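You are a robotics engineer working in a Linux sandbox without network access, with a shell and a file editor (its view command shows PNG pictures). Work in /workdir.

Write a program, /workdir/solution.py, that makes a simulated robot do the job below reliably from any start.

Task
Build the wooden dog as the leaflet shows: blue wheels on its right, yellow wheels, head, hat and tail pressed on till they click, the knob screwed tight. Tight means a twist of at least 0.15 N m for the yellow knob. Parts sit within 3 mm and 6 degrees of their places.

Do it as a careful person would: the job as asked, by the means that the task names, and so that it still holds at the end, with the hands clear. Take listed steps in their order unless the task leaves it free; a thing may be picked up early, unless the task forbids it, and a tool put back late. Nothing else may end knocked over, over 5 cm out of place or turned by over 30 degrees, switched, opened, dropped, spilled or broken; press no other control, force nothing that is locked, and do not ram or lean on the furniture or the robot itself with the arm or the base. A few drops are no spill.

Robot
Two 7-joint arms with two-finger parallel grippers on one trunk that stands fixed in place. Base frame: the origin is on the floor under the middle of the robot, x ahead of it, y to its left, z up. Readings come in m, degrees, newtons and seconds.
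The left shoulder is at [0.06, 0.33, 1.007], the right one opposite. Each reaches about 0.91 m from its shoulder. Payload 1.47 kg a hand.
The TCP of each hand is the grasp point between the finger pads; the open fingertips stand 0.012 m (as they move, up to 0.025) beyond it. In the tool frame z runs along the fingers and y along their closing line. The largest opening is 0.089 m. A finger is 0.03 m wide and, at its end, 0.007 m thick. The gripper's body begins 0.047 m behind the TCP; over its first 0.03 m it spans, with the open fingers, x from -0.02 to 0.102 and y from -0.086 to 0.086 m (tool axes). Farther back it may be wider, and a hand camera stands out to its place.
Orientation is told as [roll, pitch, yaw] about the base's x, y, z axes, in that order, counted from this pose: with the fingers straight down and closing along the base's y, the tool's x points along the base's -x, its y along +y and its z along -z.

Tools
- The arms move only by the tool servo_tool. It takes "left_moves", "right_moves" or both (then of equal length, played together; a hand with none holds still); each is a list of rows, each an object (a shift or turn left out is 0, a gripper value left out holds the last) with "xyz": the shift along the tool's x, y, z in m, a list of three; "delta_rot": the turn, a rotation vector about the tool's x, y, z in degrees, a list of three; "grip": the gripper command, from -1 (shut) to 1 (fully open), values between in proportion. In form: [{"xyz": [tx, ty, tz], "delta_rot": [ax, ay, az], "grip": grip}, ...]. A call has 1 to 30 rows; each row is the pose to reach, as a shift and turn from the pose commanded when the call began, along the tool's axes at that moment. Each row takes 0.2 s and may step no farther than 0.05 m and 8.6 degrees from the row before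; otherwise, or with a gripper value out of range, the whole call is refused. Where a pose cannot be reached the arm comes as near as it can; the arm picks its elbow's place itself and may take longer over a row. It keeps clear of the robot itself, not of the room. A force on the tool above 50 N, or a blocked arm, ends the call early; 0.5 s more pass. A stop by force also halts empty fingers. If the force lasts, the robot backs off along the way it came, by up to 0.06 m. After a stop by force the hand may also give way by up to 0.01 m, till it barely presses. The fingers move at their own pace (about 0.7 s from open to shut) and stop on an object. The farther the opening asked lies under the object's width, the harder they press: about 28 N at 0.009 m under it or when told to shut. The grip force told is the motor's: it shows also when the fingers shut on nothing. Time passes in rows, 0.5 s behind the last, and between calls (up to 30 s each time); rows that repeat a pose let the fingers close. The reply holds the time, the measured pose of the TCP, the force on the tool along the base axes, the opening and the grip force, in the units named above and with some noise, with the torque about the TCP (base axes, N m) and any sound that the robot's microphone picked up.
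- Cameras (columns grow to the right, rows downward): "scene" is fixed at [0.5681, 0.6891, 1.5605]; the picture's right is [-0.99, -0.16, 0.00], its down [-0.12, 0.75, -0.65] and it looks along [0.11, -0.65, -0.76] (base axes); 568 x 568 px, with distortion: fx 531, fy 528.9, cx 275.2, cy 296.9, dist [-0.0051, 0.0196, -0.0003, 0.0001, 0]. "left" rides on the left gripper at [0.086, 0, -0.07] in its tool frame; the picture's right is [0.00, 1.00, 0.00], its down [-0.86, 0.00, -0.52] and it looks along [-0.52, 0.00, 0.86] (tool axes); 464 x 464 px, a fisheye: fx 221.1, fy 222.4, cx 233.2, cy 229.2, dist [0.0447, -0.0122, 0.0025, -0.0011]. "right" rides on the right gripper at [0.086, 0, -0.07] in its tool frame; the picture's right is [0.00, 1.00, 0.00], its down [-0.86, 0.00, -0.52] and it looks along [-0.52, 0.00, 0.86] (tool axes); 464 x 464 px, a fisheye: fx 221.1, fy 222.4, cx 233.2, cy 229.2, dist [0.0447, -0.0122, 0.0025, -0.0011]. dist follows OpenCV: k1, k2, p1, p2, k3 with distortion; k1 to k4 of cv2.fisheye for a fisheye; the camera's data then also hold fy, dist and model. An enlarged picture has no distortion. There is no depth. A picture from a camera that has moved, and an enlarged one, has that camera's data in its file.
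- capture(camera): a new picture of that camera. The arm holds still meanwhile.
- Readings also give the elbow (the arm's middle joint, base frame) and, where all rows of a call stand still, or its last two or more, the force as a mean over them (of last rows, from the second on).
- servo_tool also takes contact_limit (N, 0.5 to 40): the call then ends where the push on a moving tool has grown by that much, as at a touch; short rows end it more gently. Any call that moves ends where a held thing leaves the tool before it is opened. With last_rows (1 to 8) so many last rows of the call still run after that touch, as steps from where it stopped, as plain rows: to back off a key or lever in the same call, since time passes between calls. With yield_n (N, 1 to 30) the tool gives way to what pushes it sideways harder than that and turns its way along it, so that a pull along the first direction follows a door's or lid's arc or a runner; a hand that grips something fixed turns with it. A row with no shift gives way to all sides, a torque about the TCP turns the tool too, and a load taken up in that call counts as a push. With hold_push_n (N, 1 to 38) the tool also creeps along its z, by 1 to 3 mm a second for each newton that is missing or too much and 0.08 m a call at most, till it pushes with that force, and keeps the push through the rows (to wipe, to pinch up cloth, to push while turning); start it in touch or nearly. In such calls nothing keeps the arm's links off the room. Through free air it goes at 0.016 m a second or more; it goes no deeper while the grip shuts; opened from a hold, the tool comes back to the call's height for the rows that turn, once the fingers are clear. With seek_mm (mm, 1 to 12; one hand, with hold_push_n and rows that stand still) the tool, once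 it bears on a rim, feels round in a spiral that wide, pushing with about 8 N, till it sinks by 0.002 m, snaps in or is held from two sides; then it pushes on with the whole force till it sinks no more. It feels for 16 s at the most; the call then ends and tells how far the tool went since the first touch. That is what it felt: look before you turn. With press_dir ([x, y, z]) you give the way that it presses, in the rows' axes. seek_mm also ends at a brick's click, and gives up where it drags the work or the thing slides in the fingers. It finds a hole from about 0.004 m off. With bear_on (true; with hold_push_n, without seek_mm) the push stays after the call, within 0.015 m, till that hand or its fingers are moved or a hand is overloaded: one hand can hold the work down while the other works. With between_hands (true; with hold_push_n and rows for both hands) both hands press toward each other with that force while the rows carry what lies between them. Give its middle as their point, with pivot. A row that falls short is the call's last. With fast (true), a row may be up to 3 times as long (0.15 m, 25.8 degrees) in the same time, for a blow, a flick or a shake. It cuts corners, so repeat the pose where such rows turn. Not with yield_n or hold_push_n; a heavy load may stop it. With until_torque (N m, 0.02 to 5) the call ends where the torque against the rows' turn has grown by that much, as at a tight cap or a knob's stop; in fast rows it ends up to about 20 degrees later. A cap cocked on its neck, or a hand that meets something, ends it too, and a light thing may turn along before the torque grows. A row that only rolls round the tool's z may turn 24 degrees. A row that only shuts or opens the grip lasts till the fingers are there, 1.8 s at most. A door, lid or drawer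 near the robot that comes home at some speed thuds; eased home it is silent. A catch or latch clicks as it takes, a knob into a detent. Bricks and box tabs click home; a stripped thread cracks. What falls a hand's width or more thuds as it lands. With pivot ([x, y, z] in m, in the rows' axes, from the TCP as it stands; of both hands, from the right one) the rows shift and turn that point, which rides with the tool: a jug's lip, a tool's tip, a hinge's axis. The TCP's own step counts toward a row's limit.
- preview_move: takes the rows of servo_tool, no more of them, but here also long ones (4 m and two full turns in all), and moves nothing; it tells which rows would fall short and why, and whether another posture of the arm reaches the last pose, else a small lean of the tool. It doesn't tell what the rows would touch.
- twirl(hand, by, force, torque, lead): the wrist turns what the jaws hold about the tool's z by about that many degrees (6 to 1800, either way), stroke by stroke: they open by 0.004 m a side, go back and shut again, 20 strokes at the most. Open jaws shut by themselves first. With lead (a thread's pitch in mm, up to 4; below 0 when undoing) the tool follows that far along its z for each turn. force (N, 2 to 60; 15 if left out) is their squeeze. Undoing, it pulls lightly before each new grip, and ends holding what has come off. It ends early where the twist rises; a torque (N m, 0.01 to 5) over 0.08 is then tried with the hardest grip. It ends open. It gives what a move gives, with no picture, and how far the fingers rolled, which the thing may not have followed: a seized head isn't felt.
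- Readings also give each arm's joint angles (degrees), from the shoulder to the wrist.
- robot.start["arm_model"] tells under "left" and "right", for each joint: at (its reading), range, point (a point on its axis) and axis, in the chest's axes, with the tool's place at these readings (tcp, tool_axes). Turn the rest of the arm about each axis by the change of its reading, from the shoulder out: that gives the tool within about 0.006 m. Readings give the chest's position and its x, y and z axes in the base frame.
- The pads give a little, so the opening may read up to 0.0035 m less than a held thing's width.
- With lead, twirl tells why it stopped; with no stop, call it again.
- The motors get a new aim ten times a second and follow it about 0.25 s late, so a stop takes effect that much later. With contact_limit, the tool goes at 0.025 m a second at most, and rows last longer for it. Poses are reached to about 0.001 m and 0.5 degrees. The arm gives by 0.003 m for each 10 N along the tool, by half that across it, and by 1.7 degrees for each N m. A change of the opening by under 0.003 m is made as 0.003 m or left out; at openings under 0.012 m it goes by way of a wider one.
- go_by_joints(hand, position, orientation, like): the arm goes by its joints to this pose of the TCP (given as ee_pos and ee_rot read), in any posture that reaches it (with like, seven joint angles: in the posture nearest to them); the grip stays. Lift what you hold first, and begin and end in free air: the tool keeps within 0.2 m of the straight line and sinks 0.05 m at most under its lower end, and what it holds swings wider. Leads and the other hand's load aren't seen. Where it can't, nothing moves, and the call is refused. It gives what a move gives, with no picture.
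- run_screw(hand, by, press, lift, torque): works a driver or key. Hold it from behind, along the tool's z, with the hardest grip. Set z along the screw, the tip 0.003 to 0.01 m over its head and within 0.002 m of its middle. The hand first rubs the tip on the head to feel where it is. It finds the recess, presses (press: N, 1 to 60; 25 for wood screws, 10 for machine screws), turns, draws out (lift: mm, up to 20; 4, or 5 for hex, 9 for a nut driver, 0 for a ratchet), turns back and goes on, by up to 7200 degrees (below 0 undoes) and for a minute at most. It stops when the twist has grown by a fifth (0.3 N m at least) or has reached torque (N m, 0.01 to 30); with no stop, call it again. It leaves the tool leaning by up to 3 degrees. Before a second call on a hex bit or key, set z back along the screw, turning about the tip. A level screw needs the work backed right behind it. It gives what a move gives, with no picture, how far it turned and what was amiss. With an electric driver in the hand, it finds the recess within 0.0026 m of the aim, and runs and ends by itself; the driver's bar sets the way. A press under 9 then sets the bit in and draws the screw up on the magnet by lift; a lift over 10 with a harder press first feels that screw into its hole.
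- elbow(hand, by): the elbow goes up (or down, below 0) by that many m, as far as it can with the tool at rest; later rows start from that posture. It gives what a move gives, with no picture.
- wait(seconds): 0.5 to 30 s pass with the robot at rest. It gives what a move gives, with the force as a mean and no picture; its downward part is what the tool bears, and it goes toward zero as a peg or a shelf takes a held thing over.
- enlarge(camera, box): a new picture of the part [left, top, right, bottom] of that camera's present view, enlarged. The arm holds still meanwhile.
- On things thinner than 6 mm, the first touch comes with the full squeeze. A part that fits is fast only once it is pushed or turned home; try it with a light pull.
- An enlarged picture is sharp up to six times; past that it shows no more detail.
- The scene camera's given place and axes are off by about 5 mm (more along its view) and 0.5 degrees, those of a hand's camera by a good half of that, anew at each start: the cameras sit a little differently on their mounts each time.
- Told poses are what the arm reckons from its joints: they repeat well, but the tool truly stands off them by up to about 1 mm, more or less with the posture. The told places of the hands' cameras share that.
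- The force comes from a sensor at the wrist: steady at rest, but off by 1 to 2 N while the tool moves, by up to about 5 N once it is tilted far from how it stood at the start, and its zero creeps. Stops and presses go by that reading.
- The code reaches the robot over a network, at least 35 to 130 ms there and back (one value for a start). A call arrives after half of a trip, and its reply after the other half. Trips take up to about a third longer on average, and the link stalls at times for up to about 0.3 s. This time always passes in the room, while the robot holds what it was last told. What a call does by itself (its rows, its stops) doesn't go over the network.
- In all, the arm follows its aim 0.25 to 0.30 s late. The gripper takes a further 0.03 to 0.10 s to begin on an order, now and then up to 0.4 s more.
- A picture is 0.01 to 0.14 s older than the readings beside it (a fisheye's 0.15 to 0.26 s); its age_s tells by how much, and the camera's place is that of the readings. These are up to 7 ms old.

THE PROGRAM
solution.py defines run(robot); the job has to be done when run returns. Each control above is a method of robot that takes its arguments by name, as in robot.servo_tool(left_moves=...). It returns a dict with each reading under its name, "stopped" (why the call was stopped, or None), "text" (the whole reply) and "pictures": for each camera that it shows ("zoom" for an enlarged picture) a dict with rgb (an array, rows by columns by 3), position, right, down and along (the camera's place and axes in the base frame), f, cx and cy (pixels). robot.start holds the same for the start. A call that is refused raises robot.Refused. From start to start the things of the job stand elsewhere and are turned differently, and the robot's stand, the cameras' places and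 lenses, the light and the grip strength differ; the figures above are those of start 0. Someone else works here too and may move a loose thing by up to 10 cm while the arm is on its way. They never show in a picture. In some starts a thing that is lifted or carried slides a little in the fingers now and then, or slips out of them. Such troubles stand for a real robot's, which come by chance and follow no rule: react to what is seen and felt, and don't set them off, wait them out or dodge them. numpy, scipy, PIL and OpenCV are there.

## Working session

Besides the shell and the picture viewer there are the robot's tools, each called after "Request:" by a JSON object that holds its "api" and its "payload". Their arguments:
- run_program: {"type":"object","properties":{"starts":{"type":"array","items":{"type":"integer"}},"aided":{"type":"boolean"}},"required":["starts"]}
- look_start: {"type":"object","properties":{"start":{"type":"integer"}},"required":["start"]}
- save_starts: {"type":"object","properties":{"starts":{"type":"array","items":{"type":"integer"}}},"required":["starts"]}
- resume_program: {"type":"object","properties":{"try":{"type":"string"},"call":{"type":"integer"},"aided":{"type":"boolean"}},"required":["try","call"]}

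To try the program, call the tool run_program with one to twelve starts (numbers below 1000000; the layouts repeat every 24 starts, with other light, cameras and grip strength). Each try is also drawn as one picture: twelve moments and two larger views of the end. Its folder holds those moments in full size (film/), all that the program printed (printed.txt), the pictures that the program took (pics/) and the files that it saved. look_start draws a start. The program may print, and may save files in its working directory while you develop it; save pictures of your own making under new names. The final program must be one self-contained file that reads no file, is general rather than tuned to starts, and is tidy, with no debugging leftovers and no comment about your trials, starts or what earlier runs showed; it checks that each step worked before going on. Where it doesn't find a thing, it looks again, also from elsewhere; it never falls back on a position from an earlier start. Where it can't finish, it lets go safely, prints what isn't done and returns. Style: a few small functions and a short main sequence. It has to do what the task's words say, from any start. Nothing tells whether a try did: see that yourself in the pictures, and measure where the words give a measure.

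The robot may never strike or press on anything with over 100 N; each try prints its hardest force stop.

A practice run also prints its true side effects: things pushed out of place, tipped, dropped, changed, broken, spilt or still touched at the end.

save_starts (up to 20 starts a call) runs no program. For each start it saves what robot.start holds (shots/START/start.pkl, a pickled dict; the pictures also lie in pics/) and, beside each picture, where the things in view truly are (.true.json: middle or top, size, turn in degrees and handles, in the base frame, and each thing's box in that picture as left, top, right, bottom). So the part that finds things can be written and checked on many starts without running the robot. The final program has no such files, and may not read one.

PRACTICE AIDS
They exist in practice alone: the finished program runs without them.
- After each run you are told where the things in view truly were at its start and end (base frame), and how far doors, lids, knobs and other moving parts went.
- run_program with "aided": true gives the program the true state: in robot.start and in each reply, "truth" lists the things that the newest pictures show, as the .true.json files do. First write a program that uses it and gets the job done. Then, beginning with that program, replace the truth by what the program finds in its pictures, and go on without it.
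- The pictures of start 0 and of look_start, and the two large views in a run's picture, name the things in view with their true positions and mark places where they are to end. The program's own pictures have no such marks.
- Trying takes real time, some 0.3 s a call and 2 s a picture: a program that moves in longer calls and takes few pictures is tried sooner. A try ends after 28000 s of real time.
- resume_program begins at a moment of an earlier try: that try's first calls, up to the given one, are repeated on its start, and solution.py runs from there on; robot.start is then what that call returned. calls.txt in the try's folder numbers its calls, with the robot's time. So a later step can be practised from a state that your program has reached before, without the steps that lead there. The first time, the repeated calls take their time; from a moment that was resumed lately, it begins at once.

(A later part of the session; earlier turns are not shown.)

View /tmp/m105.png

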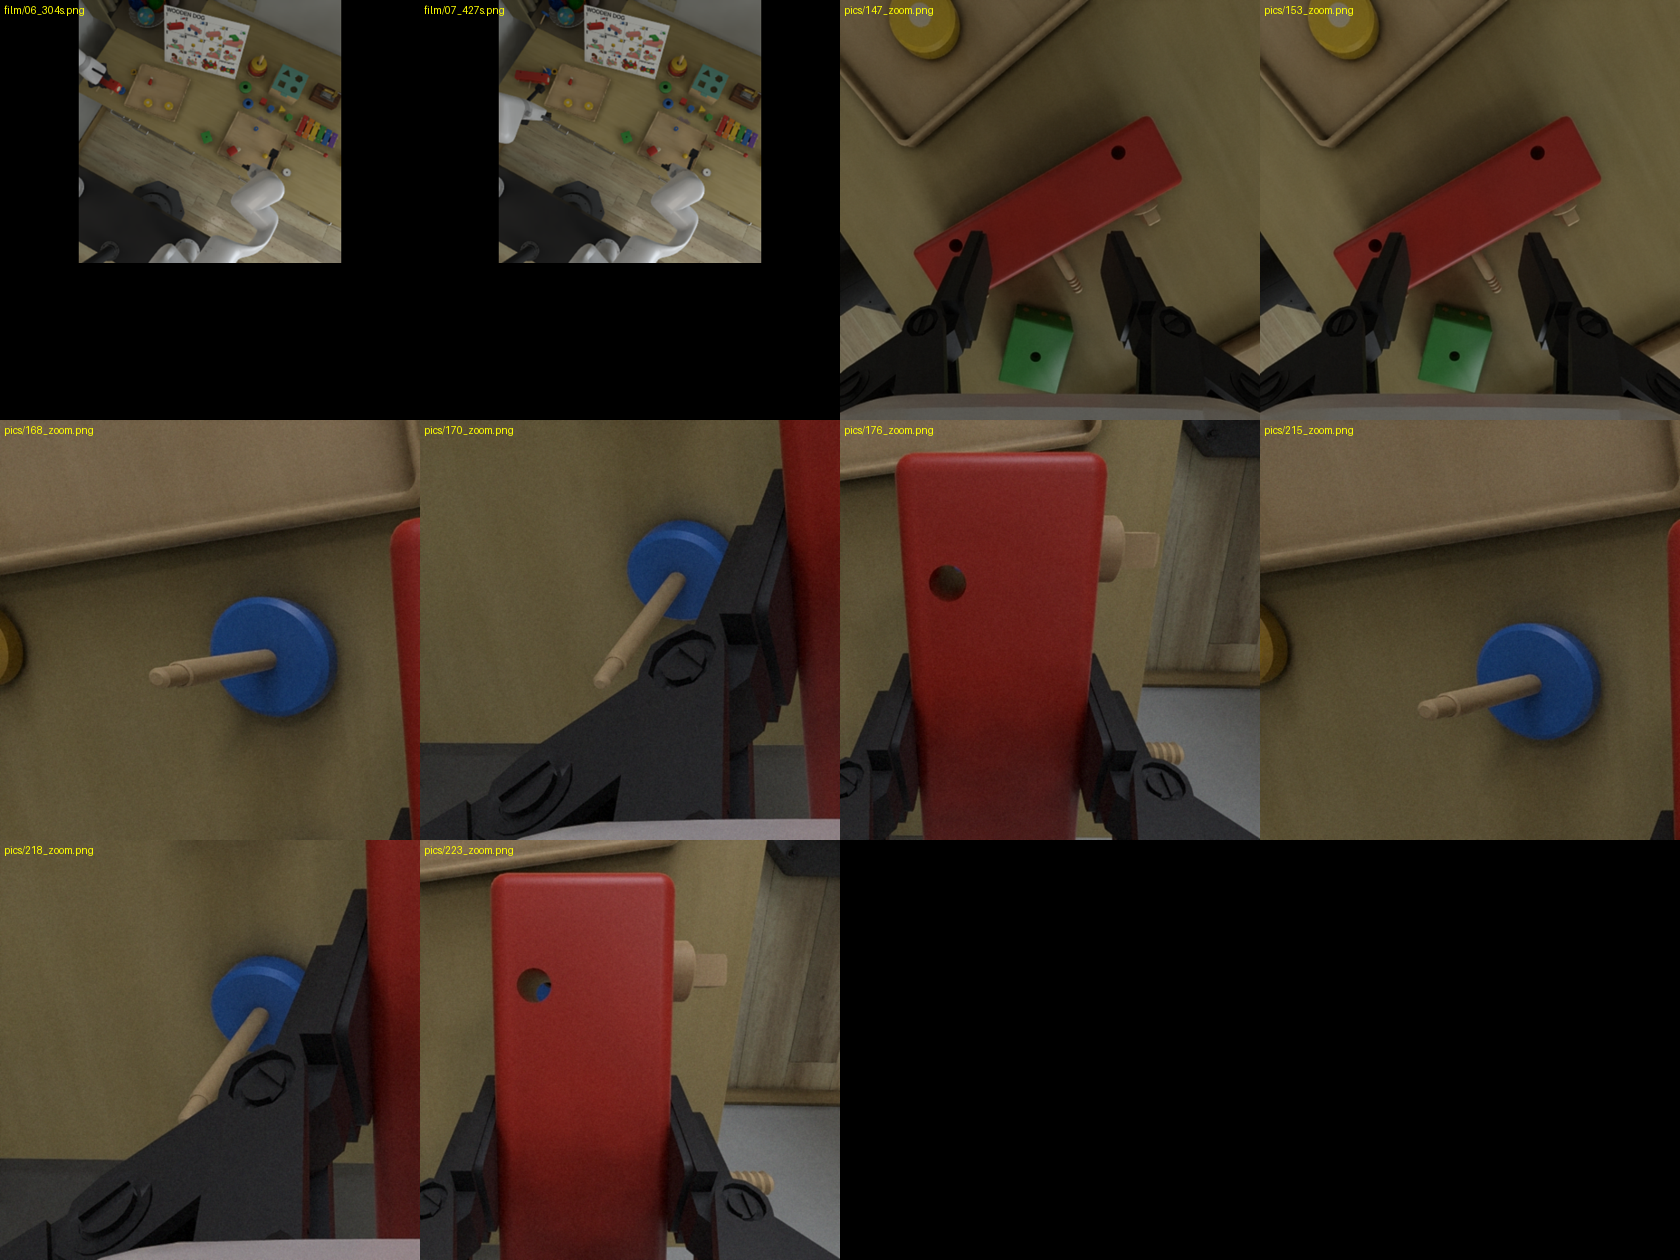

